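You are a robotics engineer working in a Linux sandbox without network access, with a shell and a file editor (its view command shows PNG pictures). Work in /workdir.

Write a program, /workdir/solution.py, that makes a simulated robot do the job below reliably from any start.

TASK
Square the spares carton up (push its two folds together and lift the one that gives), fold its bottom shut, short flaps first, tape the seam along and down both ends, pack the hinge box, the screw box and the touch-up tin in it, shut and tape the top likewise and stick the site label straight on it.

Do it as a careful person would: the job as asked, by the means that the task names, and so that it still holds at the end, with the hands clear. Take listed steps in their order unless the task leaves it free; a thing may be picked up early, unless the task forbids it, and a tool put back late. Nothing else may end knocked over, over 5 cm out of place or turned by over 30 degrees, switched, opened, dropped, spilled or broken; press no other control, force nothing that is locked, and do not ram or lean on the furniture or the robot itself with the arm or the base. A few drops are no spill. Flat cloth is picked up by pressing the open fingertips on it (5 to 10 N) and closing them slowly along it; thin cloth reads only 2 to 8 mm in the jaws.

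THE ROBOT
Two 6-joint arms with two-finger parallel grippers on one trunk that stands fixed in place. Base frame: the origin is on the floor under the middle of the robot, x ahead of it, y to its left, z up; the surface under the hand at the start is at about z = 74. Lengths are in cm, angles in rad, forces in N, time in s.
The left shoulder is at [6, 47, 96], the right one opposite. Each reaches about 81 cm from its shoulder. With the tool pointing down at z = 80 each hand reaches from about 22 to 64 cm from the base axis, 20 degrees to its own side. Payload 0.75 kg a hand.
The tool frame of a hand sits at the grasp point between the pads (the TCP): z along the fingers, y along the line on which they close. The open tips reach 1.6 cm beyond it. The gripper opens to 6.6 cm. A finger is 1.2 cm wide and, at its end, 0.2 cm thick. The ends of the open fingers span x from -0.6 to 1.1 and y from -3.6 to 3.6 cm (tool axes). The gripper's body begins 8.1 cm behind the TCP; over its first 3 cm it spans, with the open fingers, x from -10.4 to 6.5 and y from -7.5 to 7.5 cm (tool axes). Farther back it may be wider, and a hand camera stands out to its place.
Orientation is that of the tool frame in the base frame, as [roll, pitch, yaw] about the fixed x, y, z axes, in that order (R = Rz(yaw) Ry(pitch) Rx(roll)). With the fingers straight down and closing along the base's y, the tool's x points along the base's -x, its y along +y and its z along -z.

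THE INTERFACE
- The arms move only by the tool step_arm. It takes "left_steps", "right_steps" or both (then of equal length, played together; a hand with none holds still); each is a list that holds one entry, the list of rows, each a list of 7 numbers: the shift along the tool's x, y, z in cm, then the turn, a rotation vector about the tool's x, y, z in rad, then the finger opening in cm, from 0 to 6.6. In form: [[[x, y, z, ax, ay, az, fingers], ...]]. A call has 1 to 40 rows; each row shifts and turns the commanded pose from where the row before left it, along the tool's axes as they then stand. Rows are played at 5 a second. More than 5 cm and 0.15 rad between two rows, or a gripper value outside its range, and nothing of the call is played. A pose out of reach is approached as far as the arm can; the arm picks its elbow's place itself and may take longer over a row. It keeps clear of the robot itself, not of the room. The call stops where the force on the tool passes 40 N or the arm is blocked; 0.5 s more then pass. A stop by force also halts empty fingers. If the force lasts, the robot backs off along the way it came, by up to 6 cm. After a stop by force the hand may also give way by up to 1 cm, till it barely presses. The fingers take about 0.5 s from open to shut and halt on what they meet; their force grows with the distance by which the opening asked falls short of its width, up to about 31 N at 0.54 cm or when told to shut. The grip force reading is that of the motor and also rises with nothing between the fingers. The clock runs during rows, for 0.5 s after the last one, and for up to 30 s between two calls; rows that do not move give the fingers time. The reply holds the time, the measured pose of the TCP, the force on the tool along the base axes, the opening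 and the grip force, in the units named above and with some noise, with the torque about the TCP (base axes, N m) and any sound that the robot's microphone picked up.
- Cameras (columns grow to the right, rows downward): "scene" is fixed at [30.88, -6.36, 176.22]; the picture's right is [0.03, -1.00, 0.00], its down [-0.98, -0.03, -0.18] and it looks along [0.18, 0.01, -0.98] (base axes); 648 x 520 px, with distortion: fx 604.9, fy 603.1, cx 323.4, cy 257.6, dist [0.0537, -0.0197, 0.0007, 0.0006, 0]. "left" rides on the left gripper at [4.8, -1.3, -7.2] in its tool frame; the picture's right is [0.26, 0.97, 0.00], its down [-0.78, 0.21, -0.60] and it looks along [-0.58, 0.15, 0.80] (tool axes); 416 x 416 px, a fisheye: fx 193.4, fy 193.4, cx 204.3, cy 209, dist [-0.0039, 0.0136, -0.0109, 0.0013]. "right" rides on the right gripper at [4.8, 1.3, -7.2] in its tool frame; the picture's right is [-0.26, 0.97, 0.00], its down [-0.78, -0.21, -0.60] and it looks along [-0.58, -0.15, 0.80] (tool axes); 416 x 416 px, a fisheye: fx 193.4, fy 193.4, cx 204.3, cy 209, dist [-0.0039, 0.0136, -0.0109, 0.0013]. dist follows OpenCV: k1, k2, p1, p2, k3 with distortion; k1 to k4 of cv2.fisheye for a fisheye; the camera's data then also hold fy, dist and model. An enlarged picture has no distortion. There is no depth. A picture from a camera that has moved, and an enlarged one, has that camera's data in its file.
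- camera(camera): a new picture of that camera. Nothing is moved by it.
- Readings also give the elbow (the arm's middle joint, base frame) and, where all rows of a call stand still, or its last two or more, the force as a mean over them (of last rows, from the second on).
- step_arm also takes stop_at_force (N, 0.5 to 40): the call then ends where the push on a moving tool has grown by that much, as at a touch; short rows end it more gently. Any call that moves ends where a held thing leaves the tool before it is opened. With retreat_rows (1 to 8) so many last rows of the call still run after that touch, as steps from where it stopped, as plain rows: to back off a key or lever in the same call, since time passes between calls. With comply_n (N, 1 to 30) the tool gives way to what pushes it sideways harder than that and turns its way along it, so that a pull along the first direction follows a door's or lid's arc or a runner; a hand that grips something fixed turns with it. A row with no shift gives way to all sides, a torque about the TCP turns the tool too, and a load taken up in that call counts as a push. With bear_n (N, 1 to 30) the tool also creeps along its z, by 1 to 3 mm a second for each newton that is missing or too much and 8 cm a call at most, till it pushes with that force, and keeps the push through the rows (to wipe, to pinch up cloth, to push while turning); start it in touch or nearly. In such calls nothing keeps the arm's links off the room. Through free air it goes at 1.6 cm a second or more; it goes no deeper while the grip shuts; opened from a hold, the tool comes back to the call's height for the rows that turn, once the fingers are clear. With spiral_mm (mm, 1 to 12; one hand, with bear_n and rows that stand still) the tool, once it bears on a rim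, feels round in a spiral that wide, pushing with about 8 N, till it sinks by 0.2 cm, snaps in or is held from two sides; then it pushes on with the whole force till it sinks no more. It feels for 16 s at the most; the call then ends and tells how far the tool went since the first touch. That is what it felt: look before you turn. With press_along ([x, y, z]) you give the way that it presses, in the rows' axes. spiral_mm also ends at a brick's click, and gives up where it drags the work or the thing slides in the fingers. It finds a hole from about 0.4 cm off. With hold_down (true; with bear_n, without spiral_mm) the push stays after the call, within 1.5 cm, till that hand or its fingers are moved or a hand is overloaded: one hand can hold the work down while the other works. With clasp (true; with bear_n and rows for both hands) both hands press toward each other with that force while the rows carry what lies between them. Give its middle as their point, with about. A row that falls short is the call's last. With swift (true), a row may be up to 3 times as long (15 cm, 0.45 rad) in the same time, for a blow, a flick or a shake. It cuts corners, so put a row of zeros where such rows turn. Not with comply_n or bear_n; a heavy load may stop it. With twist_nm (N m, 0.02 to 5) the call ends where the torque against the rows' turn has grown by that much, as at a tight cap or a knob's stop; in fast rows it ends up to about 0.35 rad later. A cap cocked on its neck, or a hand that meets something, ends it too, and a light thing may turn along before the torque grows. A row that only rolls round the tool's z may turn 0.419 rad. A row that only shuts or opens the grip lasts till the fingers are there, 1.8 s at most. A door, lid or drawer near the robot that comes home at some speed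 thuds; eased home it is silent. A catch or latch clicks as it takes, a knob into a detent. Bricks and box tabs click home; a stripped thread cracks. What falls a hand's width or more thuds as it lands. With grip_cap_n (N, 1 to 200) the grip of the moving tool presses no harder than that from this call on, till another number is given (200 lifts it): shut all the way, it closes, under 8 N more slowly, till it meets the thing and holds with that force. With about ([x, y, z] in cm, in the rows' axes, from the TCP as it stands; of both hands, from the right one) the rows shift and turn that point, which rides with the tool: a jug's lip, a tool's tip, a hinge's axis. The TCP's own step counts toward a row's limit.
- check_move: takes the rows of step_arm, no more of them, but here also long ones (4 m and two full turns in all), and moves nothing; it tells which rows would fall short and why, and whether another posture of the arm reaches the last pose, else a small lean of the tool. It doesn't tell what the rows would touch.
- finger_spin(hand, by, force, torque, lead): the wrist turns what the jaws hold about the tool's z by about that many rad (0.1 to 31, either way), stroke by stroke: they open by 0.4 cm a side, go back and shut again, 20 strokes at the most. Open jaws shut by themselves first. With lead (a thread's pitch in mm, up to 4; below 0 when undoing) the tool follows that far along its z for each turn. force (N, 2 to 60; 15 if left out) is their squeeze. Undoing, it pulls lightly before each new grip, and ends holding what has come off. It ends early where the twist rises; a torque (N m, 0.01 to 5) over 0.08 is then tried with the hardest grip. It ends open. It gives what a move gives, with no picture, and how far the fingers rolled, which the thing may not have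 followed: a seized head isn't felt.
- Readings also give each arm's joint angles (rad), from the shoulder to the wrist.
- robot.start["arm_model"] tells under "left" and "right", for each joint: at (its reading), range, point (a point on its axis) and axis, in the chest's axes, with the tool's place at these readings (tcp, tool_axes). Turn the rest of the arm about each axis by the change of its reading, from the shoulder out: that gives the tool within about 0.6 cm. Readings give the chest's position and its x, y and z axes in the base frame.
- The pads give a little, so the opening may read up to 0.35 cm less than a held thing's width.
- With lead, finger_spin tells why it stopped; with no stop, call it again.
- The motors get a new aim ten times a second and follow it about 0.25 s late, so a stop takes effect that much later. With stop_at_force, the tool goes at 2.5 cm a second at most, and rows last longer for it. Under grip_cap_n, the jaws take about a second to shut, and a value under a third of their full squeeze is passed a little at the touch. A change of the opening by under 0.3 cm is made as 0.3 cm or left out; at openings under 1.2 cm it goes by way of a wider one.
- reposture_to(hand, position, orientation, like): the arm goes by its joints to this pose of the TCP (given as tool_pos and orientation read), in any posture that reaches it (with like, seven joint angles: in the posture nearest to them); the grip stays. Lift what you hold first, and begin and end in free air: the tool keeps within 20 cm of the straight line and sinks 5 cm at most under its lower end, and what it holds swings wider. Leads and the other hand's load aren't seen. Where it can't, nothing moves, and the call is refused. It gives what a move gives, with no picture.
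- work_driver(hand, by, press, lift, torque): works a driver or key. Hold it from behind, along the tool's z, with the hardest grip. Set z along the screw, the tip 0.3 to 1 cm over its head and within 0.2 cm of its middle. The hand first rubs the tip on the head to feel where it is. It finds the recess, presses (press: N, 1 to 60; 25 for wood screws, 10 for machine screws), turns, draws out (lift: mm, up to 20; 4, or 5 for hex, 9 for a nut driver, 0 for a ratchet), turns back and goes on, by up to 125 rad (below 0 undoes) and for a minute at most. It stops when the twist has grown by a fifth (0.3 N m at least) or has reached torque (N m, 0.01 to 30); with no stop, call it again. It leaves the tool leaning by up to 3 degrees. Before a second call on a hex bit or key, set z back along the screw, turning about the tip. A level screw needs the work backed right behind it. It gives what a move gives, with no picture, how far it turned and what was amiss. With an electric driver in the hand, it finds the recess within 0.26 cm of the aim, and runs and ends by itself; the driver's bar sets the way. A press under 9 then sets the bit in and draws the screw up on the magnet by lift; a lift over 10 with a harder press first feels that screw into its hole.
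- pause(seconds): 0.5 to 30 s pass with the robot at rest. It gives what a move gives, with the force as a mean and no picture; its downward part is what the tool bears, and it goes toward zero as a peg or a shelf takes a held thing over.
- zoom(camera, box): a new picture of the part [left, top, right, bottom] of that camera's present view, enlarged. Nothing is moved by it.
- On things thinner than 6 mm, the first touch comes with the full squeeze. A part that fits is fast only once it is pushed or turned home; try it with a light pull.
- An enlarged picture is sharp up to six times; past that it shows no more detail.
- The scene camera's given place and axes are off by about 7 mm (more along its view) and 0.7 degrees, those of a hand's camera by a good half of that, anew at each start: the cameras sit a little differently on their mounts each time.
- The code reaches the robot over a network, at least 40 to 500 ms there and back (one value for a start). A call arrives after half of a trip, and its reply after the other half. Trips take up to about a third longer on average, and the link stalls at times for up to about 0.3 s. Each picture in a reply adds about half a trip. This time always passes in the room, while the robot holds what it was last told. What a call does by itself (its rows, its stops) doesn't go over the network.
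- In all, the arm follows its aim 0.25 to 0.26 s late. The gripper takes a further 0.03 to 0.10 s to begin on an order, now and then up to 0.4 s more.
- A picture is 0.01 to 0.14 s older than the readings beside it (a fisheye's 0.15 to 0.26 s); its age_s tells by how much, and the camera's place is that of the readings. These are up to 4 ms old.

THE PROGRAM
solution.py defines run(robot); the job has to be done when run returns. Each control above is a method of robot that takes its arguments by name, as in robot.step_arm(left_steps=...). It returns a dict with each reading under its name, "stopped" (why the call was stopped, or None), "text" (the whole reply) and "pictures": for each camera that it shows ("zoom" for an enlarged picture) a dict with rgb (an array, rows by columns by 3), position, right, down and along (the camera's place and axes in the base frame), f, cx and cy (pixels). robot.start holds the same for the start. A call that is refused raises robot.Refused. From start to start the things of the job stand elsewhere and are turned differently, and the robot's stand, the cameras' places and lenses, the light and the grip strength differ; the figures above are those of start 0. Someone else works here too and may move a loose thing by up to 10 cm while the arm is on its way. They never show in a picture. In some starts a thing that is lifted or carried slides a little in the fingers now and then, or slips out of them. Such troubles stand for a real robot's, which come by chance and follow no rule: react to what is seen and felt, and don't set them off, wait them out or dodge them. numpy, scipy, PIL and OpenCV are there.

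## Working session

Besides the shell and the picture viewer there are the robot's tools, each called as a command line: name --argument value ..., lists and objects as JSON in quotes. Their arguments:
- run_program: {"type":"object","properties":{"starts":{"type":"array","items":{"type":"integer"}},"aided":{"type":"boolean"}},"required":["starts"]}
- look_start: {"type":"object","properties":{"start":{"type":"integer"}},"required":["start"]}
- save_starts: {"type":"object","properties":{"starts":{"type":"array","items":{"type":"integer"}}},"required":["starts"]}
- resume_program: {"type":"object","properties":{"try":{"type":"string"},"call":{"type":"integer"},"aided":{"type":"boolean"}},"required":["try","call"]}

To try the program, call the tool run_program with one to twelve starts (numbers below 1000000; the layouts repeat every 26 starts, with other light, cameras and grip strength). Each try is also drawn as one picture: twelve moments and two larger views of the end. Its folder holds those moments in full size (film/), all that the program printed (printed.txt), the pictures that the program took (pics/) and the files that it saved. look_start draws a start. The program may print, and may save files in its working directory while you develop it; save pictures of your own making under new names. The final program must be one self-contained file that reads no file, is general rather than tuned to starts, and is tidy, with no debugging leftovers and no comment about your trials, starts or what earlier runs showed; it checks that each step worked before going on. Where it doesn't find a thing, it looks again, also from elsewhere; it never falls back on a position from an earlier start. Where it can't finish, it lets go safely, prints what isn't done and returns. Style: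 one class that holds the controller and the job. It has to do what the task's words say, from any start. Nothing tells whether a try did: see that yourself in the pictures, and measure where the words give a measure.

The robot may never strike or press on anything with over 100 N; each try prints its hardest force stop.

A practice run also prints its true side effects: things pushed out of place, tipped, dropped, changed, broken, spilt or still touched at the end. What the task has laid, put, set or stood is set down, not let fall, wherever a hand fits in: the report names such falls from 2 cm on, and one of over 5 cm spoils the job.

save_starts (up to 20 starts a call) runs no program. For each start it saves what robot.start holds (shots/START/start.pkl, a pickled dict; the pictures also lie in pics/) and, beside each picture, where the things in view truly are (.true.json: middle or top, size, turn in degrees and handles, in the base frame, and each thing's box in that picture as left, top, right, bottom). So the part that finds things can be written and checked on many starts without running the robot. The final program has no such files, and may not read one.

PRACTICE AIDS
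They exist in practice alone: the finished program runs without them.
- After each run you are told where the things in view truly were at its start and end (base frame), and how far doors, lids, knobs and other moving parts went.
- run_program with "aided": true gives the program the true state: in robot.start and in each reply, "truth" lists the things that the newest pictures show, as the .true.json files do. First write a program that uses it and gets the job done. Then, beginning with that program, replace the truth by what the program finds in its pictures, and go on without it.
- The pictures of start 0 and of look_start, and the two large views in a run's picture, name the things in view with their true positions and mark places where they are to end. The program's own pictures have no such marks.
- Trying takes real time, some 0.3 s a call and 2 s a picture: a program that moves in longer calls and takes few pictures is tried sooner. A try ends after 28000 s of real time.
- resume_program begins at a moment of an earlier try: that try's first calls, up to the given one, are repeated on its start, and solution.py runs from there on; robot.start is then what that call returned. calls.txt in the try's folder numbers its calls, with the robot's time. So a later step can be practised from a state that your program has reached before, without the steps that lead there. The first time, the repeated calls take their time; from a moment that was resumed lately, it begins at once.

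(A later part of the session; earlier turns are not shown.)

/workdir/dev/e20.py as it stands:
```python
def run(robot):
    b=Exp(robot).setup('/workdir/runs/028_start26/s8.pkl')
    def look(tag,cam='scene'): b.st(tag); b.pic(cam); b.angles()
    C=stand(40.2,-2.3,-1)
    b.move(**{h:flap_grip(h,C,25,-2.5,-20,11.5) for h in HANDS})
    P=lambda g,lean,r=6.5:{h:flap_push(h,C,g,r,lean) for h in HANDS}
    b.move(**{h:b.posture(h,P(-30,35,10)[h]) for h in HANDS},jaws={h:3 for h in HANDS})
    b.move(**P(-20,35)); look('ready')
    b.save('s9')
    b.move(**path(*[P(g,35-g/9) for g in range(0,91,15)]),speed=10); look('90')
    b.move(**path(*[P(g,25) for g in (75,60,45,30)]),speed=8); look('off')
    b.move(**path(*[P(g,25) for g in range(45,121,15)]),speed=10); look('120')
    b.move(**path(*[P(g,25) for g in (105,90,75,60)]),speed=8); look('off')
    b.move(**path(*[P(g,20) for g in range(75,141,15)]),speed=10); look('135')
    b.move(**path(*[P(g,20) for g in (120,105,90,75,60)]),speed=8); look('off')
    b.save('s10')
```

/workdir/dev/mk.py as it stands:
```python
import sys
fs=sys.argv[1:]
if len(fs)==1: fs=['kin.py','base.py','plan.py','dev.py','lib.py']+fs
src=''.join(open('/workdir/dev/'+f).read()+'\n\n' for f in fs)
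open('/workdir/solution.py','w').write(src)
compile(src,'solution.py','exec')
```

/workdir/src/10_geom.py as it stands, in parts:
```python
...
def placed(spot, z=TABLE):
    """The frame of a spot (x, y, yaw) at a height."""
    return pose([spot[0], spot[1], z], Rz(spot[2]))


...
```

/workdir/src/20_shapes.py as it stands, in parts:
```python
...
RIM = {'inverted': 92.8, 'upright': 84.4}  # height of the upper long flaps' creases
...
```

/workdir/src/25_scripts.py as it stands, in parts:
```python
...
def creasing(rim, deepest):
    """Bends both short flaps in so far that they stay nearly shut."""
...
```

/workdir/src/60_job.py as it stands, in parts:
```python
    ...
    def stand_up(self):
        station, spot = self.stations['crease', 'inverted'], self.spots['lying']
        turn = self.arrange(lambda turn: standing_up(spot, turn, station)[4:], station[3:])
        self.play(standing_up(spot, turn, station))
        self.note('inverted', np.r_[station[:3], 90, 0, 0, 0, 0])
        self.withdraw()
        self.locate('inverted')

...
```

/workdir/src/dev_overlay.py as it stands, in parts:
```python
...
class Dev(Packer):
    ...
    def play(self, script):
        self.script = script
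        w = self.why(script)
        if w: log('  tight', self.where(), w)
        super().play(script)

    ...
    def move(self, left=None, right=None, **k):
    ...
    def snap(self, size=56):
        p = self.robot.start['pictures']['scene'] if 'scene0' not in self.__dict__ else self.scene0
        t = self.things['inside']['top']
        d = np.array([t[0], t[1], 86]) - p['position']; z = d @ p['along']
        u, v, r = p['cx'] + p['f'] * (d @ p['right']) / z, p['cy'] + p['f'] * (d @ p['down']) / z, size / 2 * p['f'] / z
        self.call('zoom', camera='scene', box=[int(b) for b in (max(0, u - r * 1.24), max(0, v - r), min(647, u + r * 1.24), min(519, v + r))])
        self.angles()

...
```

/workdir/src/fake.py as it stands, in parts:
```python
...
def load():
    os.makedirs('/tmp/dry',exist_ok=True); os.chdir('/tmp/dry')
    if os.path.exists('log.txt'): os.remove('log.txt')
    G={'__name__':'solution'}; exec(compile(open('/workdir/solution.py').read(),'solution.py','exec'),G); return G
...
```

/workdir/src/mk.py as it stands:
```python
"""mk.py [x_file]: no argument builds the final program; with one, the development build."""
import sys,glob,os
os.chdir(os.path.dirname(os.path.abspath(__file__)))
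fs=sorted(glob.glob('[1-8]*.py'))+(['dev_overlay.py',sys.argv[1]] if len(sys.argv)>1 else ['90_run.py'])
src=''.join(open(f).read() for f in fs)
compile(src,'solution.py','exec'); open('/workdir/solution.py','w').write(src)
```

```bash
cd /workdir/src && cat 60_job.py dev_overlay.py x_job.py st.sh dryall.sh ../last.sh
```

```text
    # ------------------------------------------------------------ making room

    def plan(self):
        """Chooses where on this bench each part of the work is done."""
        def shutting(state, spot):
            rim = placed(spot, RIM[state])
            standing = dict(rests=hull(placed(spot), 0, 0), passes=hull(placed(spot), 18, 0))
            return tucking(rim, 68) + closing(rim) + taping(rim, GRIP) + [standing] + (labelling(rim) if state == 'upright' else [])

        def starting(state, spot):
            return creasing(placed(spot, RIM[state]), DEEPEST[state]) + carrying(state, spot, at['shut', state], 1.2)

        def filling(spot):
            return packing('hinge box', spot)[:3] + packing('screw box', spot)[:3]
        at = self.stations
        for name, script, usual in (
                (('shut', 'inverted'), lambda spot: shutting('inverted', spot), (42, -11, 160)),
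                (('shut', 'upright'), lambda spot: shutting('upright', spot), (44, -10, 158)),
                ('square', squaring, (44.5, np.clip(self.spots['flat'][1], -14, -6), 0)),
                (('crease', 'inverted'), lambda v: standing_up(np.r_[at['square'], 76], v[3:], v[:3])[4:] + starting('inverted', v), (39, -2, 90, 38, -2, 1)),
                ('flip', lambda spot: sliding(at['shut', 'inverted'], spot)[3:] + flipping(spot, spot), (40, -10, 180)),
                (('crease', 'upright'), lambda spot: carrying('upright', at['flip'], spot, 1.2) + filling(spot) + starting('upright', spot), (40, -2, 90))):
            at[name] = self.arrange(script, usual)
            self.reserve(script(at[name]))

    def reserve(self, script):
        """Adds what a script sweeps near the table to the zone that is kept free of the goods."""
        balls = np.vstack([self.zone, *self.trace(script)[2]])
        self.zone = balls[balls[:, 2] - balls[:, 3] < TABLE + 7]

    def make_room(self):
        """Sets aside the goods that lie in the way of the work."""
        def crowding():
            return [name for name in GOODS if name in self.obstacles and gap(self.zone, self.obstacles[name]) < 1.5]
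        for _ in range(6):
            if not crowding():
                return
            name = max(crowding(), key=lambda name: min(1, self.best_hold(name, False)[1]))
            hold = self.pick(name, False)
            spot = self.free_spot(name, hold)
            self.put(parking(name, spot, hold))
            self.note(name, spot)
            self.find(name, [self.look('left')], 5)
        raise RuntimeError('the goods are still in the way')

    def free_spot(self, name, hold):
        """A free spot, not far off, for the thing in the left hand."""
        def worth(spot):
            outline = app(placed(spot), ring)
            balls = np.column_stack([outline, np.zeros(len(outline))])
            room = min(outline[:, 0].min() - self.edges[0], self.edges[1] - outline[:, 1].max(), gap(self.zone, bulk(name, spot)) - 1.5,
                       *(gap(balls, self.obstacles[other]) - 2 for other in ('label', 'carton', *GOODS) if other in self.obstacles))
            return min(room, 2.5) - 0.02 * norm((spot - self.spots[name])[:2])
        ring = np.array(list(itertools.product((-0.5, 0, 0.5), (-0.5, 0.5), [0.5]))) * GOODS[name]
        spots = [np.array(spot) for spot in itertools.product(np.arange(self.edges[0] + 4, 62, 2), np.arange(self.edges[1] - 4.5, 12, -2), (0, 90))]
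        options = [(spot + [0, 0, turn],) for spot in sorted(spots, key=worth, reverse=True)[:15] for turn in (0, 180)]
        return self.choose(lambda spot: parking(name, spot, hold), options, self.obstacles.keys() - {'table'})[0][0]

    def best_hold(self, name, to_pack):
        """The hold on one of the goods and the way to lift it that keep clear of all else, and the room that they leave."""
        spot, length = self.spots[name], GOODS[name][0]
        away = -2.5 * Rz(self.spots['label'][2])[:, 0]
        turns = range(0, 360, 30) if name == 'tin' else (0, 180)
        turns = sorted(turns, key=lambda turn: abs(wrap(spot[2] + turn + 20)))
        alongs = np.array((0.5, 0.1, 1) if to_pack else (0, 1, -1)) * 0.35 * (length - 5)
        pitches = [PITCH] if to_pack else [0, PITCH, 35]
        options = [(goods_hold(along, turn, pitch), draw) for draw in (0 * away, away) for along in alongs for pitch in pitches for turn in turns]
        return self.choose(lambda hold, draw: taking(name, spot, hold, draw), options, self.obstacles.keys() - {'table', name})

    def hover(self, hand, name, script):
        """Brings a hand over a thing, following it if it has been moved, and gives the rest of the script for taking it."""
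        for _ in range(4):
            before = self.spots[name]
            self.play(script()[:1])
            if not self.find(name, [self.look(hand)]):
                self.withdraw(hand)
                self.locate(name)
            elif norm((self.spots[name] - before) * [1, 1, 0.1]) < 1.5:
                return script()[1:]
        raise RuntimeError(f'the {name} does not lie still')

    def pick(self, name, to_pack):
        """Takes one of the goods with the left hand; gives the hand's pose in the thing's frame."""
        def script():
            chosen[:] = self.best_hold(name, to_pack)[0]
            return taking(name, self.spots[name], *chosen)
        chosen = []
        *grasp, lift = self.hover('left', name, script)
        self.play(grasp)
        if abs(self.width('left') - GOODS[name][1] + 0.1) > 0.45:
            raise RuntimeError(f'the {name} is not in the jaws')
        hold = inv(placed(self.spots[name])) @ self.tool('left')
        del self.obstacles[name]
        self.load['left'] = goods_load(name, hold)
        self.play([lift])
        return hold

    def put(self, script):
        self.play(script[:3])
        self.load['left'] = NO_LOAD
        self.play(script[3:])

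    # ------------------------------------------------------------ the job

    def bring_flat(self):
        """Brings the flat carton to where both hands can square it."""
        station = self.stations['square']
        enough = min(1, self.margins(squaring(station), FIXED).min() - 0.7)
        for _ in range(6):
            spot = self.locate('flat')
            if self.margins(squaring(spot), FIXED).min() > enough or norm((spot - station) * [1, 1, 0.3]) < 1.2:
                return
            style = self.choose(lambda *style: shifting(spot, station, *style), itertools.product((20, 35, 8), (1, -1)), FIXED)[0]
            goal, script = station, shifting(spot, station, *style)
            if min(self.trace(script)[1]) < 0.8 or self.margins(script, ('label', 'gun')).min() < -1.4:
                goal = np.r_[self.arrange(lambda place: shifting(np.r_[place, spot[2]], station, *style), station[:2]), spot[2]]
                script = dragging(spot, goal)
            self.reserve(script)
            self.make_room()
            self.play(script)
            self.note('flat', goal)
            self.withdraw()
        raise RuntimeError('the flat carton does not follow the hands')

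    def square_up(self):
        def span():
            return norm(app(self.tool('left'), [0.6, 0, 1.6]) - app(self.tool('right'), [0.6, 0, 1.6]))
        for height, force in ((0.9, 16), (1.0, 18), (0.78, 20), (0.9, 22), (1.1, 18), (0.7, 22)):
            self.bring_flat()
            self.make_room()
            spot = self.locate('flat')
            self.play(squeezing(spot, height, force))
            shut = span()
            if shut > 39.5:
                self.play(levering(spot))
                if span() < shut - 0.9:
                    break
                self.play(lowering(spot)[:1])
            self.play(lowering(spot)[1:])
            self.withdraw()
        else:
            raise RuntimeError('the flat carton does not give')
        self.play(raising(spot))
        self.note('lying', np.r_[spot, 76])
        self.withdraw()
        if self.locate('lying')[3] < 55:
            raise RuntimeError('the carton did not stay open')

    def stand_up(self):
        station, spot = self.stations['crease', 'inverted'], self.spots['lying']
        turn = self.arrange(lambda turn: standing_up(spot, turn, station)[4:], station[3:])
        self.play(standing_up(spot, turn, station))
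        self.note('inverted', np.r_[station[:3], 90, 0, 0, 0, 0])
        self.withdraw()
        self.locate('inverted')

    def carry(self, state, station):
        spot = self.spots[state]
        self.play(carrying(state, spot, station, 1.2))
        self.note(state, np.r_[station[:3], spot[3:]])
        self.withdraw()
        self.locate(state)

    def fold_shorts(self, state):
        spot, rest = self.spots[state], 0.56 * (DEEPEST[state] - 9.5)
        self.play(creasing(placed(spot, RIM[state]), DEEPEST[state]))
        self.withdraw()
        self.locate(state, np.r_[spot[:4], rest, rest, spot[6:]])

    def fold_longs(self, state):
        spot = self.spots[state]
        self.play(tucking(placed(spot, RIM[state]), 0.56 * (DEEPEST[state] - 9.5)))
        spot = self.locate(state, np.r_[spot[:4], 82, 82, 0, 35])
        self.play(closing(placed(spot, RIM[state])))
        self.locate(state, np.r_[spot[:3], [90] * 5])

    def take_gun(self):
        def gripping(turn):
            T = placed(self.spots['gun']) @ GRIP @ pose(R=Rz(turn))
            return [dict(right=shifted(T, 10 * Z), jaws={'right': 5.5}, free=True), dict(right=[shifted(T, 5 * Z), T], speed=8),
                    dict(jaws={'right': 0}, wait=3, grip_cap_n=200)]
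        turns = [(turn,) for turn in sorted(range(-15, 16, 3), key=abs)]
        self.play(self.hover('right', 'gun', lambda: gripping(*self.choose(gripping, turns, ['plate'])[0])))
        if not 1.6 < self.width('right') < 2.6:
            raise RuntimeError('the gun is not in the jaws')
        self.grip_on_gun = pose(app(inv(placed(self.spots['gun'])), self.tool('right')[:3, 3]), GRIP[:3, :3])
        taken = self.tool('right') @ inv(self.grip_on_gun)
        self.spots['gun'] = np.r_[taken[:2, 3], math.degrees(math.atan2(taken[1, 0], taken[0, 0]))]
        del self.obstacles['gun']
        self.load['right'] = gun_load(self.grip_on_gun)
        self.move(right=shifted(self.aim('right'), 14 * Z), speed=8)

    def lay_gun_down(self):
        T = placed(self.spots['gun']) @ self.grip_on_gun
        self.travel('right', shifted(T, 10 * Z))
        self.move(right=shifted(T, 0.3 * Z), speed=6)
        self.load['right'] = NO_LOAD
        self.move(right=T)
        self.grip(['right'], 5.5)
        self.move(right=shifted(T, 10 * Z))
        self.note('gun', self.spots['gun'])

    def tape(self, state):
        self.take_gun()
        self.play(taping(placed(self.spots[state], RIM[state]), self.grip_on_gun))
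        self.lay_gun_down()
        self.withdraw()
        self.locate(state)

    def turn_over(self):
        station = self.stations['flip']
        self.play(sliding(self.spots['inverted'], station))
        self.note('inverted', np.r_[station, [90] * 5])
        self.withdraw()
        self.play(flipping(self.locate('inverted'), station))
        self.note('upright', np.r_[station, 90, 0, 0, 0, 0])
        self.withdraw()
        self.locate('upright')

    def pack(self, name):
        hold = self.pick(name, True)
        self.put(packing(name, self.spots['upright'], hold[2, 3]))

    def stick_label(self):
        def script():
            turn = self.choose(lambda turn: peeling(self.spots['label'], turn), [(t,) for t in (0, -15, 15, -30, 30, -45)], ('plate', 'carton'))[0][0]
            return peeling(self.spots['label'], turn)
        self.locate('label')
        self.play(script())
        self.play(labelling(placed(self.spots['upright'], RIM['upright'])))
        self.withdraw()

# ================================================================ development overlay
import os, pickle, sys, time
np.set_printoptions(precision=2, suppress=True, linewidth=220)


def log(*a):
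    with open('log.txt', 'a') as f:
        print(*a, file=f)


class Dev(Packer):
    TRACE = ()
    share = []

    def __init__(self, robot, state=None):
        self.calls, self.things, self.stage = 0, {}, ''
        if state:
            self.robot = robot
            self.__dict__.update(pickle.load(open(state, 'rb')))
        else:
            super().__init__(robot)
            self.truths(robot.start)

    def save(self, name):
        d = {k: v for k, v in self.__dict__.items() if k not in ('robot', 'script')}
        d['now'] = {k: v for k, v in self.now.items() if k != 'pictures'}
        pickle.dump(d, open(name + '.pkl', 'wb'))
        log(f'== {name} call {self.calls} t {self.now["time"]:.0f}')

    def truths(self, r):
        for t in r.get('truth', []):
            self.things[t['name'].replace('spares carton ', '')] = dict(t, call=self.calls)

    def where(self):
        f, out = sys._getframe(2), []
        while f:
            if f.f_code.co_name not in ('call', 'move', 'travel', 'grip', 'relax', 'where', 'run', 'look', 'wrapped', 'play', 'withdraw', '<module>', '<lambda>') and 'solution' in f.f_code.co_filename:
                out.append(f'{f.f_code.co_name}:{f.f_lineno}')
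            f = f.f_back
        return out[0] if out else ''

    def call(self, name, **k):
        self.calls += 1
        r = super().call(name, **k)
        self.truths(r)
        if name in ('camera', 'zoom'):
            for cam, p in r['pictures'].items():
                os.makedirs('dump', exist_ok=True)
                pickle.dump(dict(pic=p, src=k['camera'], now={a: v for a, v in self.now.items() if a != 'pictures'}, things=self.things, errors=self.errors,
                                 grey=self.grey, spots=self.spots, where=self.where(), calls=self.calls), open(f'dump/{self.calls:04d}_{k["camera"]}.pkl', 'wb'))
        else:
            extra = [l for l in r['text'].split('\n') if l and not l.startswith(('left_', 'right_', 'time', 'chest', 'left joints', 'right joints', 'stops so far'))]
            if extra:
                log('  NOTE', self.calls, ' | '.join(extra)[:230])
        return r

    def play(self, script):
        self.script = script
        w = self.why(script)
        if w: log('  tight', self.where(), w)
        super().play(script)

    def why(b, script, lim=0.6):
        out = {}
        def put(k, v):
            if v < lim: out[k] = min(out.get(k, 9), round(float(v), 1))
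        post, _, _ = b.trace(script)
        for h in HANDS:
            q = None; jaw = b.jaw[h]; load = b.load[h]
            for n, st in enumerate(script):
                jaw = st.get('jaws', {}).get(h, jaw); ps = st.get(h, [])
                for T in [ps] if isinstance(ps, np.ndarray) else ps:
                    load = st.get('load', load); T = inv(footing(h, b.errors[h])) @ T
                    if st.get('free') or q is None:
                        q = post[n] if st.get('free') else b.q[h]; sg = np.sign(q[4])
                    q, r = ik_near(h, T, q); put(f'{h[0]}{n}reach', r + .3); m = q - b.errors[h][:6]; d = np.minimum(m - LIMITS[:, 0], LIMITS[:, 1] - m)
                    put(f'{h[0]}{n}j{d.argmin()+1}', 25 * d.min()); put(f'{h[0]}{n}sing', sg * 20 * q[4] - 3)
                    B = b.balls(h, q, jaw, load)
                    for o in FIXED:
                        if o in b.obstacles: g = gaps(B, b.obstacles[o]); put(f'{h[0]}{n}{o}#{g.argmin()}', g.min() + lim)
        for n, st in enumerate(script):
            if 'passes' in st:
                for o in (*FIXED, *GOODS):
                    if o in b.obstacles: put(f'c{n}{o}', gap(np.column_stack([st['passes'], 0 * st['passes'][:, 0]]), b.obstacles[o]) + lim)
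            if 'rests' in st: put(f'rest{n}', st['rests'][:, 0].min() - b.edges[0] + 3.5 + lim)
        return ' '.join(f'{k}={v if k[-1] in "hg" or k[-2] == "j" else round(v - lim, 1)}' for k, v in out.items())

    def move(self, left=None, right=None, **k):
        try:
            super().move(left, right, **k)
        finally:
            out = [f'[{self.calls}] {self.where()}']
            for h, g in zip(HANDS, (left, right)):
                if g is not None or h in (k.get('jaws') or {}) or h in (k.get('push') or {}):
                    M = self.tool(h)
                    out.append(f"{h[0].upper()} p{M[:3, 3].round(1)} e{(M[:3, 3] - self.aim(h)[:3, 3]).round(1)} F{np.round(self.now[h + '_force'])} w{self.width(h)}")
            log(*out)
        if self.where().split(':')[0] in self.TRACE:
            self.snap()

    def true_spot(self, name):
        T = self.things
        if name in RIM and 'inside' in T:
            t = T['inside']; f = 'bottom' if name == 'inverted' else 'top'
            return np.array([*t['top'][:2], self.spots[name][2] + wrap(t['yaw'] - self.spots[name][2], 180), T['left wall']['now']]
                            + [T.get(f'{w} {f} flap', {}).get('now', np.nan) for w in ('left', 'right', 'front', 'back')])
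        k, dy = {'flat': ('spares carton', 90), 'lying': ('spares carton', 90), 'hinge box': ('hinge box', 0), 'screw box': ('screw box', 90), 'tin': ('touch-up tin', 0),
                 'gun': ('red tape gun', 0), 'label': ('site label', 90)}.get(name, (None, 0))
        if k in T:
            return np.array([*T[k]['centre'][:2], wrap(T[k]['yaw'] + dy)] + ([T['left wall']['now']] if name == 'lying' else []), float)

    def fit(self, views, spots, reaches, calibrate=False):
        r = super().fit(views, spots, reaches, calibrate)
        if not isinstance(self.share, list): self.share = []
        self.share.append(r[1])
        return r

    def find(self, name, views, *a, **k):
        self.share = []
        ok = super().find(name, views, *a, **k); t = self.true_spot(name)
        log(f'  find {name} {"" if ok else "FAILED"} share {np.round([s[name] for s in self.share], 2)} {self.spots[name].round(1)} true {None if t is None else t.round(1)}')
        return ok

    def stage_(self, name, *a):
        log(f'#### {name} {a} t={self.now["time"]:.0f} cpu={time.process_time():.0f}')
        getattr(self, name)(*a)
        self.angles(); self.save('_'.join([name, *[x.split()[0] for x in a if isinstance(x, str)]]))

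    def snap(self, size=56):
        p = self.robot.start['pictures']['scene'] if 'scene0' not in self.__dict__ else self.scene0
        t = self.things['inside']['top']
        d = np.array([t[0], t[1], 86]) - p['position']; z = d @ p['along']
        u, v, r = p['cx'] + p['f'] * (d @ p['right']) / z, p['cy'] + p['f'] * (d @ p['down']) / z, size / 2 * p['f'] / z
        self.call('zoom', camera='scene', box=[int(b) for b in (max(0, u - r * 1.24), max(0, v - r), min(647, u + r * 1.24), min(519, v + r))])
        self.angles()

    def angles(self):
        ab = lambda n: ''.join(w[0] for w in n.split())
        new = {n: t for n, t in self.things.items() if t['call'] == self.calls}
        s = ' '.join(f"{ab(n)}={t['now']:.0f}" for n, t in sorted(new.items(), key=lambda x: x[0].split()[::-1]) if 'now' in t)
        for n, t in new.items():
            if n in ('spares carton', 'inside'):
                s += f" | {n[:6]} {t.get('centre', t.get('top'))} y{t.get('yaw')} t{t.get('tilt')}"
        log('       T', s)


STAGES = [('survey',), ('plan',), ('make_room',), ('square_up',), ('stand_up',), ('fold_shorts', 'inverted'), ('carry', 'inverted', 'shut'), ('fold_longs', 'inverted'),
          ('tape', 'inverted'), ('turn_over',), ('carry', 'upright', 'crease'), ('pack', 'hinge box'), ('pack', 'screw box'), ('pack', 'tin'),
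          ('fold_shorts', 'upright'), ('carry', 'upright', 'shut'), ('fold_longs', 'upright'), ('tape', 'upright'), ('stick_label',)]


def run(robot):
    import traceback
    b = Dev(robot, STATE)
    try:
        for name, *a in STAGES[FIRST:LAST]:
            if name == 'carry':
                log('#### carry', a); b.carry(a[0], b.stations[a[1], a[0]]); b.angles(); b.save('carry_' + '_'.join(a))
            else:
                b.stage_(name, *a)
            if name == 'plan': log(b.edges, b.stations)
    except Exception as e:
        log('FAILED', repr(e), [(t.name, t.lineno) for t in traceback.extract_tb(e.__traceback__)][1:])
        b.call('camera', camera='scene'); b.angles()


STATE, FIRST, LAST = '/workdir/runs/061_start26/make_room.pkl', 3, 19
#!/bin/bash
# st.sh RUN_DIR|- STATE_NAME FIRST LAST : build the dev program resuming from a saved state
cd /workdir/src; s=None; [ "$1" != - ] && s="'/workdir/runs/$1/$2.pkl'" && grep "^== $2 " ../runs/$1/log.txt
sed -i "s|^STATE, FIRST, LAST = .*|STATE, FIRST, LAST = $s, $3, $4|" x_job.py; python3 mk.py x_job.py
#!/bin/bash
cd /workdir/src; export OMP_NUM_THREADS=1; a=(); b=(); n=0
for i in ${@:-$(seq 0 25)}; do ((n++%2)) && b+=($i) || a+=($i); done
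timeout 560 python3 dry.py ${a[@]} >/tmp/o1 2>&1 & timeout 560 python3 dry.py ${b[@]} >/tmp/o2 2>&1; wait; cat /tmp/o1 /tmp/o2 | cut -c1-${W:-220}
#!/bin/bash
# usage: last.sh [cols scale first count] : log of newest run + montage /tmp/a.png
d=$(ls -dt /workdir/runs/* | head -1); echo $d
cut -c1-${W:-200} $d/log.txt | tail -${5:-60}; grep -A12 Traceback $d/printed.txt
python3 /workdir/mont.py /tmp/a.png ${1:-4} ${2:-0.7} $(ls $d/pics/*.png | grep -v '/000_' | tail -n +${3:-1} | head -${4:-12})
```

```bash
cd /workdir && ls runs | tail -8 && cat runs/064_start26/log.txt | cut -c1-230 | tail -40; cat runs/030_start26/log.txt | cut -c1-220 | tail -30; grep -l "short" dev/e1[0-9].py dev/e20.py
```

```text
060_start30
060_start43
061_start26
061_start29
061_start43
062_start26
063_start26
064_start26
[117] square_up:1526 L p[46.5  0.5 75.6] e[-0.2  0.3 -0.1] F[-9.  8. 23.] w3.88 R p[ 42.1 -44.3  77.1] e[-0.  -0.1  0.3] F[ 0. -0. -4.] w4.0
[118] square_up:1526 R p[ 42.2 -44.   76.1] e[0. 0. 0.] F[-3.  0.  3.] w4.0
[119] square_up:1526 R p[ 42.3 -43.3  75.8] e[-0.  -0.5 -0.1] F[-2. -2.  2.] w4.0
[120] square_up:1526 L p[46.5  0.5 75.6] e[-0.2  0.3 -0.1] F[-2.  9. 22.] w3.84 R p[ 42.3 -43.3  75.8] e[-0.  -0.4 -0.1] F[ -4. -17.   2.] w4.0
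[121] square_up:1529 R p[ 42.5 -43.   78. ] e[ 0.1 -0.2  0.5] F[  1. -16.  -4.] w4.0
[122] square_up:1529 L p[46.5  0.5 75.6] e[-0.2  0.3 -0.1] F[-4.  5. 19.] w3.88 R p[ 42.8 -40.2  85.3] e[ 0.2 -0.2  0.3] F[-1. -5. -3.] w4.0
[123] square_up:1537 L p[46.9  1.3 75.4] e[ 0.2  0.6 -0.1] F[ 5. -4.  0.] w3.98 R p[ 43.1 -39.   87.2] e[ 0.3 -0.8  0.2] F[ 2. -3. -3.] w4.0
[124] square_up:1537 R p[ 44.7 -27.5  92.5] e[ 0.7 -0.6  0.6] F[-4. -4.  8.] w3.98
[125] square_up:1537 L p[47.   1.3 75.4] e[ 0.3  0.6 -0.1] F[ 7. -5. -6.] w3.98
[126] square_up:1537 L p[48.8 17.3 94.9] e[0.5 0.5 0.2] F[ 1. -0. -3.] w3.98
[127] square_up:1537 R p[ 46.  -14.   86.6] e[ 0.7 -0.3  0.5] F[-7. -5. 10.] w4.02
[128] square_up:1537 R p[ 43.3 -34.   88.3] e[ 0.1 -0.2 -0.1] F[0. 1. 2.] w4.0
[129] square_up:1537 R p[ 43.  -37.6  97.8] e[ 0.1 -0.1  0.1] F[ 1.  0. -3.] w4.0
[130] square_up:1539 L p[ 31.3  42.7 110.6] e[ 0.   0.5 -0.1] F[ 5. -2.  1.] w3.98
[131] square_up:1539 R p[ 30.8 -42.3 111.6] e[-0.2 -0.   0. ] F[ 2. -0. -2.] w4.0
  find lying  share [0.76 0.76] [ 47.5 -11.4  -6.9  72.4] true [ 47.4 -11.8  -7.   71.1]
       T bbf=0 rbf=-0 btf=0 rtf=-0 bw=109 | spares [47.4, -11.8, 74.2] y-97.0 t0 | inside [43.0, -11.2, 82.8] y-97.0 tNone
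== square_up call 132 t 283
#### stand_up () t=283 cpu=2
[133] stand_up:1546 L p[33.8  0.9 84. ] e[0.4 0.1 0.1] F[-2.  6.  2.] w3.49
[134] stand_up:1546 R p[ 31.  -23.3  83.9] e[0.5 0.2 0.2] F[-2. -5.  1.] w3.5
[135] stand_up:1546 L p[38.   0.  80.1] e[-0.1 -0.2 -0.1] F[-2.  6.  3.] w3.49 R p[ 35.3 -24.1  80.1] e[ 0.2 -0.1  0. ] F[-2. -3.  3.] w3.5
[136] stand_up:1546 L p[38.2 -0.1 80.1] e[ 0.1 -0.2 -0. ] F[-0.  2.  2.] w0.23 R p[ 35.4 -24.2  80.1] e[ 0.3 -0.1  0. ] F[-2. -3.  3.] w0.25
[137] stand_up:1546 L p[37.9  0.2 82.3] e[-0.3 -0.3 -0.1] F[ 2. -7. -4.] w0.24 R p[ 35.3 -25.8  82.7] e[ 0.2 -0.   0.3] F[ 2.  4. -6.] w0.25
[138] stand_up:1546 L p[34.6 13.2 99.2] e[-0.4 -0.3 -0.1] F[ 8. -8. -0.] w0.24 R p[ 34.9 -14.9  99.1] e[-0.   0.1 -0.3] F[1. 2. 2.] w0.25
[139] stand_up:1546 L p[34.7 11.7 98.4] e[-0.2 -0.3 -0.1] F[-8.  6.  2.] w0.24 R p[ 35.1 -13.7  98.1] e[ 0.2 -0.3 -0.3] F[-8. -6. -2.] w0.24
[140] stand_up:1546 L p[34.8 11.7 98.3] e[-0.1 -0.3 -0.2] F[ 0. -1.  2.] w4.03 R p[ 35.1 -13.7  98.2] e[ 0.2 -0.3 -0.3] F[-8. -7. -2.] w4.04
[141] stand_up:1546 L p[ 34.8  12.4 103.9] e[-0.1 -0.1 -0.1] F[ 7. -8.  4.] w4.03 R p[ 35.1 -14.2 103.9] e[ 0.2 -0.3 -0. ] F[8. 7. 2.] w4.04
[142] stand_up:1548 L p[ 31.4  42.3 110.2] e[ 0.1  0.1 -0.5] F[ 3. -1.  2.] w4.03
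[143] stand_up:1548 R p[ 31.4 -42.7 111.2] e[ 0.3 -0.5 -0.4] F[5. 1. 4.] w4.04
  find inverted  share [0.51 0.51] [37.5 -1.7 94.  83.7 -2.9 -6.3 -1.6  2.9] true [37.4 -1.3 93.  84.6 -4.  -6.6  0.8  0.1]
       T fbf=1 lbf=-4 rbf=-7 rtf=0 lw=85 rw=85 | spares [28.8, -1.7, 87.2] y-87.0 t89 | inside [37.4, -1.3, 91.9] y-87.0 tNone
== stand_up call 144 t 315
#### fold_shorts ('inverted',) t=315 cpu=3
[145] fold_shorts:1560 L p[ 36.3  16.4 101.3] e[ 0.1 -0.1  0.3] F[-2.  3.  0.] w3.04
[146] fold_shorts:1560 R p[ 38.7 -19.7 101.2] e[-0.1  0.2  0.1] F[-5. -2. -1.] w3.04
  NOTE 147 stopped in row 13 (left hand): the force on the tool passed its limit at 43 N (the readings are from after the stop); the commanded pose is now the measured one
[147] fold_shorts:1560 L p[37.1  4.  94.1] e[0. 0. 0.] F[-0.  1.  6.] w3.06 R p[38.7 -7.3 93.9] e[0. 0. 0.] F[-2. -1.  3.] w3.02
FAILED RuntimeError('a move ended early: stopped in row 13 (left hand): the force on the tool passed its limit at 43 N (the readings are from after the stop); the commanded pose is now the measured one') [('stage_', 1752), ('fold_
       T bbf=-1 fbf=0 lbf=-1 rbf=2 btf=-2 ltf=0 rtf=-1 bw=159 lw=21 rw=21 | spares [29.3, -2.2, 87.6] y-22.0 t90 | inside [32.5, 5.9, 92.1] y-22.0 tNone
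[81] ready L p[40.2 13.2 99.4] e[-0.3 -0.  -0.2] F[-5.  4. -1.] w3.02 R p[ 39.9 -17.8  99.4] e[-0.  -0.  -0.2] F[1. 0. 2.] w3.05
      bbf=0.0 fbf=1.3 lbf=-6.9 rbf=-7.0 btf=-0.3 ltf=5.9 rtf=-0.0 bw=90.9 lw=89.1 rw=89.1 | spares carton [31.5, -2.0, 87.6] y-91.0 t90 | inside [40.1, -2.1, 92.1] y-91.0 tNone
saved s9 call 82
[83] 90 L p[41.7  4.6 95.3] e[1.4 0.8 1. ] F[-5. 11. 10.] w3.05 R p[41.2 -9.4 94.2] e[ 1.1 -0.9 -0.1] F[-3. -6.  4.] w3.02
      bbf=-0.1 fbf=1.3 lbf=81.2 rbf=90.8 btf=1.0 ltf=5.9 rtf=-0.0 bw=91.3 lw=88.7 rw=88.7 | spares carton [31.7, -2.2, 87.6] y-91.0 t90 | inside [40.4, -2.3, 92.1] y-91.0 tNone
[85] off L p[40.2  7.3 99.5] e[-0.2 -0.2 -0.2] F[ 6. -6.  0.] w3.02 R p[ 40.2 -12.3  99.3] e[ 0.2 -0.2 -0.3] F[7. 6. 1.] w3.05
      bbf=-0.1 fbf=0.4 lbf=40.3 rbf=45.1 btf=-0.6 ltf=5.9 rtf=-0.0 bw=92.7 lw=87.3 rw=87.3 | spares carton [31.0, -2.3, 87.6] y-89.0 t90 | inside [39.7, -2.3, 92.1] y-89.0 tNone
[87] 120 L p[40.   4.1 91.1] e[-0.3 -0.4  0.1] F[ 1. -2.  5.] w3.02 R p[40.2 -9.  90.8] e[ 0.1  0.2 -0.2] F[2. 3. 5.] w3.05
      bbf=-1.4 fbf=-0.7 lbf=124.6 rbf=123.2 btf=0.9 ltf=5.9 rtf=-0.0 bw=92.3 lw=87.7 rw=87.7 | spares carton [31.2, -2.4, 87.6] y-89.0 t90 | inside [39.9, -2.3, 92.1] y-89.0 tNone
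[89] off L p[40.3  4.9 97.5] e[-0. -0.  0.] F[ 2. -3. -3.] w3.02 R p[40.2 -9.8 97.1] e[ 0.1 -0.3 -0.4] F[ 0.  0. -4.] w3.05
      bbf=-1.4 fbf=-0.7 lbf=64.2 rbf=63.5 btf=0.8 ltf=5.9 rtf=-0.0 bw=92.3 lw=87.7 rw=87.7 | spares carton [31.2, -2.4, 87.6] y-89.0 t90 | inside [39.9, -2.3, 92.1] y-89.0 tNone
[91] 135 L p[39.7  4.7 90. ] e[-0.6 -0.7  0.5] F[ 6. -8.  2.] w3.02 R p[39.8 -9.6 89.4] e[-0.3  0.4 -0.2] F[2. 5. 4.] w3.05
      bbf=-1.5 fbf=-0.7 lbf=135.8 rbf=137.0 btf=1.9 ftf=0.8 ltf=5.9 rtf=-0.0 bw=92.3 lw=87.7 rw=87.7 | spares carton [31.3, -2.3, 87.6] y-89.0 t90
[93] off L p[40.3  4.8 97.6] e[-0.   0.   0.1] F[ 1. -3. -3.] w3.02 R p[40.3 -9.7 97. ] e[ 0.2 -0.3 -0.5] F[ 1.  0. -4.] w3.05
      bbf=-1.5 fbf=-0.7 lbf=70.9 rbf=71.2 btf=1.4 ltf=5.9 rtf=-0.0 bw=92.4 lw=87.6 rw=87.6 | spares carton [31.3, -2.3, 87.6] y-89.0 t90 | inside [40.0, -2.2, 92.1] y-89.0 tNone
saved s10 call 94
```

```bash
cd /workdir && cat dev/e19.py; echo ------; cat dev/e18.py; echo ------; cat dev/lib.py | head -120; ls runs/064_start26 runs/064_start26/film
```

```text
def run(robot):
    b=Exp(robot).setup('/workdir/runs/028_start26/s8.pkl')
    def look(tag,cam='scene'): b.st(tag); b.pic(cam); b.angles()
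    G=lambda C,g=-5:{'left':flap_grip('left',C,38,-2.5,g),'right':flap_grip('right',C,-22,2.5,g,7)}
    C=stand(40.2,-2.3,-1)
    b.move(right=[flap_grip('right',C,20,-2.5,-5,9.5),flap_grip('right',C,-22,2.5,-5,10.5),G(C)['right']])
    b.move(jaws={h:0 for h in HANDS},wait=3); look('pinched')
    b.move(**path(G(stand(40.2,-2.3,-1,89)),*[G(stand(40.2+2*t,-2.3-9*t,70*t,89)) for t in (0.25,0.5,0.75,1)]),speed=10); look('yawed')
    C=stand(42.2,-11.3,70,87.9)
    b.move(**G(C),speed=4); b.move(jaws={h:3 for h in HANDS},wait=3)
    b.move(**{h:back(b.aim(h),6) for h in HANDS}); look('free')
    b.save('s9')
------
def run(robot):
    b=Exp(robot).setup('/workdir/runs/027_start26/s6.pkl')
    def look(tag,cam='scene'): b.st(tag); b.pic(cam); b.angles()
    def at(x,y,z,th,g,yaw=0,sk=0):
        out={}
        for h in HANDS:
            C=pose([x,y,z],Rz(rad(yaw))@Ry(rad(th))); W=pose([0,SIDE[h]*12,0])
            out[h]=flap_grip(h,C@W@pose([0,0,0],Rx(rad(-sk)))@inv(W),38,-2.5,g)
        return out
    def path(*ks): return {h:[k[h] for k in ks] for h in HANDS}
    b.move(**at(45,-7,86,0,-10,-5),speed=5)
    b.move(**path(*[at(max(37,44-t/7),-2,76+13.7*math.sin(rad(t))+8.9*math.cos(rad(t)),t,-20) for t in (15,30,45,60,75,90)],at(40,-2,89,90,-20)),speed=10); look('90')
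    b.move(**at(40,-2,87.8,90,-20),speed=4); look('down')
    b.save('s7')
    b.move(**at(40,-2,87.8,90,-5),speed=4)
    b.move(jaws={h:4.0 for h in HANDS},wait=3); look('open')
    b.save('s8')
------
def tilted(h, p, tilt, close):
    """tool pointing down, leaning `tilt` away from the shoulder; jaws close along heading `close`"""
    d=np.r_[(np.asarray(p)-shoulder(h))[:2],0]; d=unit(d)
    return frame_zy(-Z*math.cos(tilt)+d*math.sin(tilt), Rz(close)@X)
def frame_of(b):
    t=b.things['inside']; th=rad(t['yaw']+90)
    u,v=Rz(th)@X,Rz(th)@Y
    O=np.array(t['top'])+4.5*u; O[2]=74
    return O,u,v
ROLLER=np.array([14.3,-4.8,0.2])
def gun_at(p,a,d):
    """gun pose with the roller centre at p, handle at angle a from the travel direction d"""
    return tip_pose(p,frame_zx(-np.cross(d,Z),-(math.cos(a)*d+math.sin(a)*Z)),ROLLER)
def clasp_pose(h,C,u,v,rho,half,t=30,flip=False):
    m=SIDE[h]; s=math.cos(rho)*Z+math.sin(rho)*u; t=rad(t)
    z=-m*v*math.cos(t)-s*math.sin(t)
    R=frame_zx(z,-s if flip else s)
    return tip_pose(C+m*half*v,R,(-0.6 if flip else 0.6,0,1.6))
def flap_grip(h,C,p,w,g,s=6.0,end=-1):
    """hand pose pinching a short flap; C = carton frame (x=u,y=v,z=w, origin in the middle); g = flap angle inward"""
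    m=SIDE[h]; g=rad(g); p=rad(p)
    out=end*X*math.cos(g)-m*Y*math.sin(g); n=m*Y*math.cos(g)+end*X*math.sin(g)
    P=end*4.7*X+m*12*Y+s*out+0.2*n+w*Z
    return C@pose(P,frame_zx(-out*math.cos(p)-Z*math.sin(p),-Z))
def wall_frame(h,O,u,v,phi):
    f=rad(phi); up=-math.cos(f)*v+math.sin(f)*Z; n=np.cross(up,u)
    return pose(O+SIDE[h]*12*(v-n)+0.4*Z+8.5*up,np.column_stack([u,n,up]))
def stand(x,y,yaw,z=87.7): return pose([x,y,z],Rz(rad(yaw))@Ry(rad(90)))
def path(*ks): return {h:[k[h] for k in ks] for h in ks[0]}
def back(T,d): return T@pose([0,0,-d])
def flap_push(h,C,g,r=6.0,lean=20,w=0,end=-1,m=None,yawh=0,off=0.4):
    """fingertips on the outside of a short flap at angle g"""
    m=SIDE[h] if m is None else m; g=rad(g); l=rad(lean)
    out=end*X*math.cos(g)-m*Y*math.sin(g); n=m*Y*math.cos(g)+end*X*math.sin(g)
    P=end*4.7*X+m*12*Y+r*out+off*n+w*Z
    return C@tip_pose(P,frame_zx(-end*X*math.cos(l)-m*Y*math.sin(l),m*Y),(0,0,1.6))
def long_axes(m,g,end=-1):
    g=rad(g); out=end*X*math.cos(g)-m*Z*math.sin(g); n=m*Z*math.cos(g)+end*X*math.sin(g)
    return end*5.1*X+m*8.5*Z,out,n
def long_grip(C,m,lean,along,xs,g=0,s=6.5,end=-1):
    H,out,n=long_axes(m,g,end); l=rad(lean)
    return C@pose(H+s*out+0.2*n+along*Y,frame_zx(-out*math.cos(l)-Y*math.sin(l),xs*Y))
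def long_push(C,m,g,along,lean=40,r=6.5,end=-1,off=0.4):
    H,out,n=long_axes(m,g,end); l=rad(lean)
    return C@tip_pose(H+r*out+off*n+along*Y,frame_zx(-end*X*math.cos(l)-m*Z*math.sin(l),m*Z),(0.6*min(1,max(-1,(g-90+lean)/20)),0,1.6))
def rim(x,y,yaw,z=92.8):
    """frame on the carton's upper rim: x along the seam (to the near-left end), y across (to the right/front flap), z up"""
    return pose([x,y,z],Rz(rad(yaw+90)))
def straddle(K,e,c,z,roll,p=30,jaw=6.6):
    """lower fingertip at (e,-c,z); the other finger is on the +c (left) side, raised by roll"""
    p,r=rad(p),rad(roll); zt=-X*math.cos(p)-Z*math.sin(p); up=Z*math.cos(p)-X*math.sin(p); k=-Y*math.cos(r)+up*math.sin(r)
    R=frame_zx(zt,-up*math.cos(r)-Y*math.sin(r))
    return K@tip_pose(np.array([e,-c,z])+k*(jaw/2+0.15),R,(0.6,0,1.6))
def presser(K,e,c,z,lean=15):
    l=rad(lean); return K@tip_pose([e,-c,z],frame_zx(-Z*math.cos(l)-Y*math.sin(l),-Y),(-0.6,0,1.6))
def folder(K,m,g,e,lean=45,r=6.5,swing=0):
    """fingertips outside the long flap on side m (+1 left) at angle g"""
    g,l=rad(g),rad(lean); s=-m*Y
    P=e*X+8.5*s+r*(Z*math.cos(g)-s*math.sin(g))+0.4*(s*math.cos(g)+Z*math.sin(g))
    return K@tip_pose(P,Rz(m*rad(swing))@frame_zx(-Z*math.cos(l)-s*math.sin(l),s),(0.6*min(1,max(-1,(g-math.pi/2+l)/0.35)),0,1.6))
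def end_pinch(K,m,g,e=9.5,r=6.3,p=25,up=1):
    """pinch of the long flap on side m (+1 left) from the near end"""
    g,p=rad(g),rad(p); s=-m*Y; U=Z*math.cos(g)-s*math.sin(g)
    return K@pose(e*X+8.7*s+r*U,frame_zx(-X*math.cos(p)-U*math.sin(p),-up*U))
def wedge(K,c,z,lean=0,side=1):
    l=rad(lean); return K@tip_pose([0,-c,z],frame_zx(-Z*math.cos(l)-Y*math.sin(l),side*Y))
HG=pose([-5.1,1.4,3.3],Ry(rad(39))@DOWN.T)
def taper(K,e,z,a,c=0):
    return gun_at(app(K,[e,-c,z]),rad(a),K[:3,0])@inv(HG)
def take_gun(b):
    G=pose([50.9,-53.3,76.9],Rz(rad(5)))
    T=pose(app(G,[-5.2,-0.9,-0.3]),G[:3,:3]@DOWN)
    b.travel('right',shifted(T,10*Z),5.5)
    b.move(right=T,speed=8)
    b.grip('right',0,grip_cap_n=200)
    b.move(right=shifted(T,15*Z),speed=8)
    b.solids.pop('gun')
    P=np.array([[3.7,1.3,0,6.2],[14.3,-4.8,0,3],[10.5,-2,0,3.5],[-12,-0.9,0,2]])
    b.load['right']=np.column_stack([app(HG,P[:,:3]),P[:,3]])
def holder(K,g,e=4,jaw=0,r=6.3,roll=0,p=45):
    """left fingertip on the outside of the left long flap, hand from the near end"""
    g=rad(g); c=8.7-r*math.sin(g)+0.3*math.cos(g); z=r*math.cos(g)+0.3*math.sin(g)
    return straddle(K,e,c-(jaw+0.3)*math.cos(rad(roll)),z-(jaw+0.3)*math.sin(rad(roll))*math.cos(rad(p)),roll,p,jaw)
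def true_rim(b):
    t=b.things['inside']; return rim(t['top'][0],t['top'][1],t['yaw']+90,92.7)
def gunlog(b,K,tag):
    P=app(inv(K)@b.tool('right')@HG,ROLLER); F=K[:3,:3].T@b.force('right')
    b.log(f'[{b.calls}] {tag} roller e,c,z {P[0]:.1f} {-P[1]:.1f} {P[2]:.1f}  F {F.round(0)}')
def HGrev(th,gx=-3.4):
    R=Ry(rad(-th))@np.column_stack([X,-Y,-Z])
    return pose(-R@np.array([gx,-0.9,-0.6]),R)
def rows_of(Ts):
    out=[]
    for A,B in zip(Ts,Ts[1:]):
        D=inv(A)@B; out.append([*map(float,D[:3,3]),*map(float,rotvec(D[:3,:3])),3.0])
    return out
H0=HGrev(0)
def taper0(K,e,z,a,c=0): return gun_at(app(K,[e,-c,z]),rad(a),K[:3,0])@inv(H0)
def hold_gun(b):
    b.solids.pop('gun',None)
    P=np.array([[3.7,1.3,0,6.2],[14.3,-4.8,0,3],[10.5,-2,0,3.5],[-12,-0.9,0,2]])
    b.load['right']=np.column_stack([app(H0,P[:,:3]),P[:,3]]); b.point['right']=app(H0,ROLLER); b.weight['right']=(3.5,app(H0,[2,0,0]))
def gunlog0(b,K,tag,truth=False):
    G=inv(K)@b.tool('right')@H0; P=app(G,ROLLER); F=K[:3,:3].T@b.force('right')
    s=f"[{b.calls}] {tag} roller e,c,z {P[0]:.1f} {-P[1]:.1f} {P[2]:.1f}  F {F.round(0)} w{b.now['right_gripper_width']}"
    if truth:
        g=b.things['red tape gun']; A=app(inv(K)@G@inv(G),g['centre']); A=app(inv(G)@inv(K),g['centre']); B=app(inv(G)@inv(K),g['handles'][0])
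        s+=f" in gun frame: centre {A.round(1)} handle {B.round(1)} age {b.calls-g['call']}"
    b.log(s)
def clasper(h,B,rho,t,gap=0.0,xs=1):
    """B: box frame at the pivot (x along seam, y to the right, z up at the start); rho: roll about y; t: tilt of the hand toward box +z"""
    s=-SIDE[h]*Y; t=rad(t)
    R=frame_zx(-s*math.cos(t)-Z*math.sin(t),xs*Z)
    return B@pose([0,0,0],Ry(rad(rho)))@tip_pose(s*(8.9+gap+0.6*abs(math.sin(t))),R)
def drop_gun(b):
    b.load['right']=np.zeros((0,4)); b.point['right']=np.array([0,0,1.6]); b.weight['right']=(0.0,np.zeros(3))
runs/064_start26:
calls.txt
dump
film
film.png
log.txt
pics
printed.txt
solution.py
square_up.pkl
stand_up.pkl

runs/064_start26/film:
00_177s.png
01_178s.png
02_198s.png
03_206s.png
04_230s.png
05_233s.png
06_246s.png
07_261s.png
08_283s.png
09_305s.png
10_327s.png
11_327s.png
```

```bash
cd /workdir/src && tail -4 ../runs/064_start26/calls.txt && cat > x_crease.py <<'E'
def run(robot):
    b = Dev(robot, '/workdir/runs/064_start26/stand_up.pkl')
    b.scene0 = pickle.load(open('/workdir/runs/064_start26/dump/0144_scene.pkl', 'rb'))['pic']
    spot = b.spots['inverted']; rim = placed(spot, RIM['inverted'])
    s = creasing(rim, 135)
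    b.play(s[:2])
    for i in range(1, 7):
        b.move(left=s[2]['left'][i], right=s[2]['right'][i], speed=10); b.snap()
E
ls ../runs/064_start26/dump | tail -3; python3 mk.py x_crease.py
```

```text
145 319.2 s step_arm
146 323.2 s step_arm
147 326.8 s step_arm
148 326.9 s camera
0132_scene.pkl
0144_scene.pkl
0148_scene.pkl
```

resume_program --try "064_start26" --call 144 --aided true

```text
start 26: the program ran to its end; ended at 329 s after 14 calls; force stops 0; side effects: site carton is still touched; site carton back bottom is still touched; site carton right bottom is still touched; picture: runs/065_start26/film.png
truly, at the start (base frame, cm): spares carton middle [50.0, -11.5, 74.2], turned -90.0 degrees; hinge box middle [45.9, 22.0, 75.8], turned -91.0 degrees; spares carton inside top [45.5, -11.5, 82.8], turned -90.0 degrees; screw box middle [46.3, 9.3, 75.9], turned -115.0 degrees; touch-up tin middle [33.6, 8.6, 76.0], turned -113.0 degrees; site label middle [60.5, 13.0, 81.5], turned -90.0 degrees; spares carton back bottom flap middle [40.6, -28.5, 75.2], turned to 0.0 degrees (shut 90.0, open 0.0); spares carton back wall middle [50.0, -28.5, 75.2], turned to 178.0 degrees (shut 90.0, open 0.0); spares carton front bottom flap middle [40.6, -11.5, 74.2], turned to 0.0 degrees (shut 90.0, open 0.0); spares carton left bottom flap middle [41.0, -8.0, 74.9], turned to 0.0 degrees (shut 90.0, open 0.0); spares carton left wall middle [50.0, -8.0, 74.9], turned to 2.0 degrees (shut 90.0, open 0.0); spares carton back top flap middle [59.4, -28.5, 75.2], turned to 0.0 degrees (shut 90.0, open 0.0); spares carton front top flap middle [59.4, -11.5, 74.2], turned to 0.0 degrees (shut 90.0, open 0.0); spares carton left top flap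 middle [59.0, -8.0, 74.9], turned to 0.0 degrees (shut 90.0, open 0.0); label feeder middle [63.1, 13.0, 77.7], turned -90.0 degrees; red tape gun middle [50.9, -53.3, 76.9], turned 5.0 degrees
truly, at the end (base frame, cm): spares carton middle [26.3, 1.7, 87.3], turned -41.0 degrees; hinge box middle [46.6, 26.4, 75.8], turned 0.0 degrees; screw box middle [60.2, 26.4, 75.9], turned -90.0 degrees; touch-up tin middle [36.7, 36.4, 76.0], turned -113.0 degrees; site label middle [60.5, 13.0, 81.5], turned -90.0 degrees; spares carton right bottom flap middle [42.9, -8.3, 97.9], turned to -2.6 degrees (shut 90.0, open 0.0); spares carton back bottom flap middle [42.0, -2.3, 98.1], turned to 4.4 degrees (shut 90.0, open 0.0); spares carton right wall middle [43.7, -8.3, 88.9], turned to 26.3 degrees (shut 90.0, open 0.0); spares carton back wall middle [42.9, -2.2, 88.7], turned to 153.7 degrees (shut 90.0, open 0.0); spares carton front bottom flap middle [25.6, 1.9, 96.7], turned to 0.8 degrees (shut 90.0, open 0.0); spares carton left bottom flap middle [25.0, 8.2, 96.1], turned to -3.5 degrees (shut 90.0, open 0.0); spares carton left wall middle [25.6, 7.7, 87.2], turned to 26.3 degrees (shut 90.0, open 0.0); spares carton right top flap middle [44.3, -8.5, 80.0], turned to -0.2 degrees (shut 90.0, open 0.0); spares carton back top flap middle [43.7, -2.4, 79.4], turned to -1.3 degrees (shut 90.0, open 0.0); spares carton front top flap middle [27.0, 1.4, 78.0], turned to -0.3 degrees (shut 90.0, open 0.0); spares carton left top flap middle [26.3, 7.5, 78.2], turned to 0.3 degrees (shut 90.0, open 0.0)
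truly, parts that move: spares carton back bottom flap turns from 90 (shut) to 0 (open) degrees: 0 at the start, 0 to 6.2 on the way, 4.4 at the end; spares carton back wall turns from 90 (shut) to 0 (open) degrees: 178 at the start, 45 to 178 on the way, 153.7 at the end; spares carton front bottom flap turns from 90 (shut) to 0 (open) degrees: 0 at the start, 0 to 0.9 on the way, 0.8 at the end; spares carton left bottom flap turns from 90 (shut) to 0 (open) degrees: 0 at the start, -17.3 to 2.3 on the way, -3.5 at the end; spares carton left wall turns from 90 (shut) to 0 (open) degrees: 2 at the start, 2 to 135 on the way, 26.3 at the end; spares carton back top flap turns from 90 (shut) to 0 (open) degrees: 0 at the start, -1.7 to 1.7 on the way, -1.3 at the end; spares carton front top flap turns from 90 (shut) to 0 (open) degrees: 0 at the start, -0.3 to 0.1 on the way, -0.3 at the end; spares carton left top flap turns from 90 (shut) to 0 (open) degrees: 0 at the start, 0 to 0.3 on the way, 0.3 at the end
```

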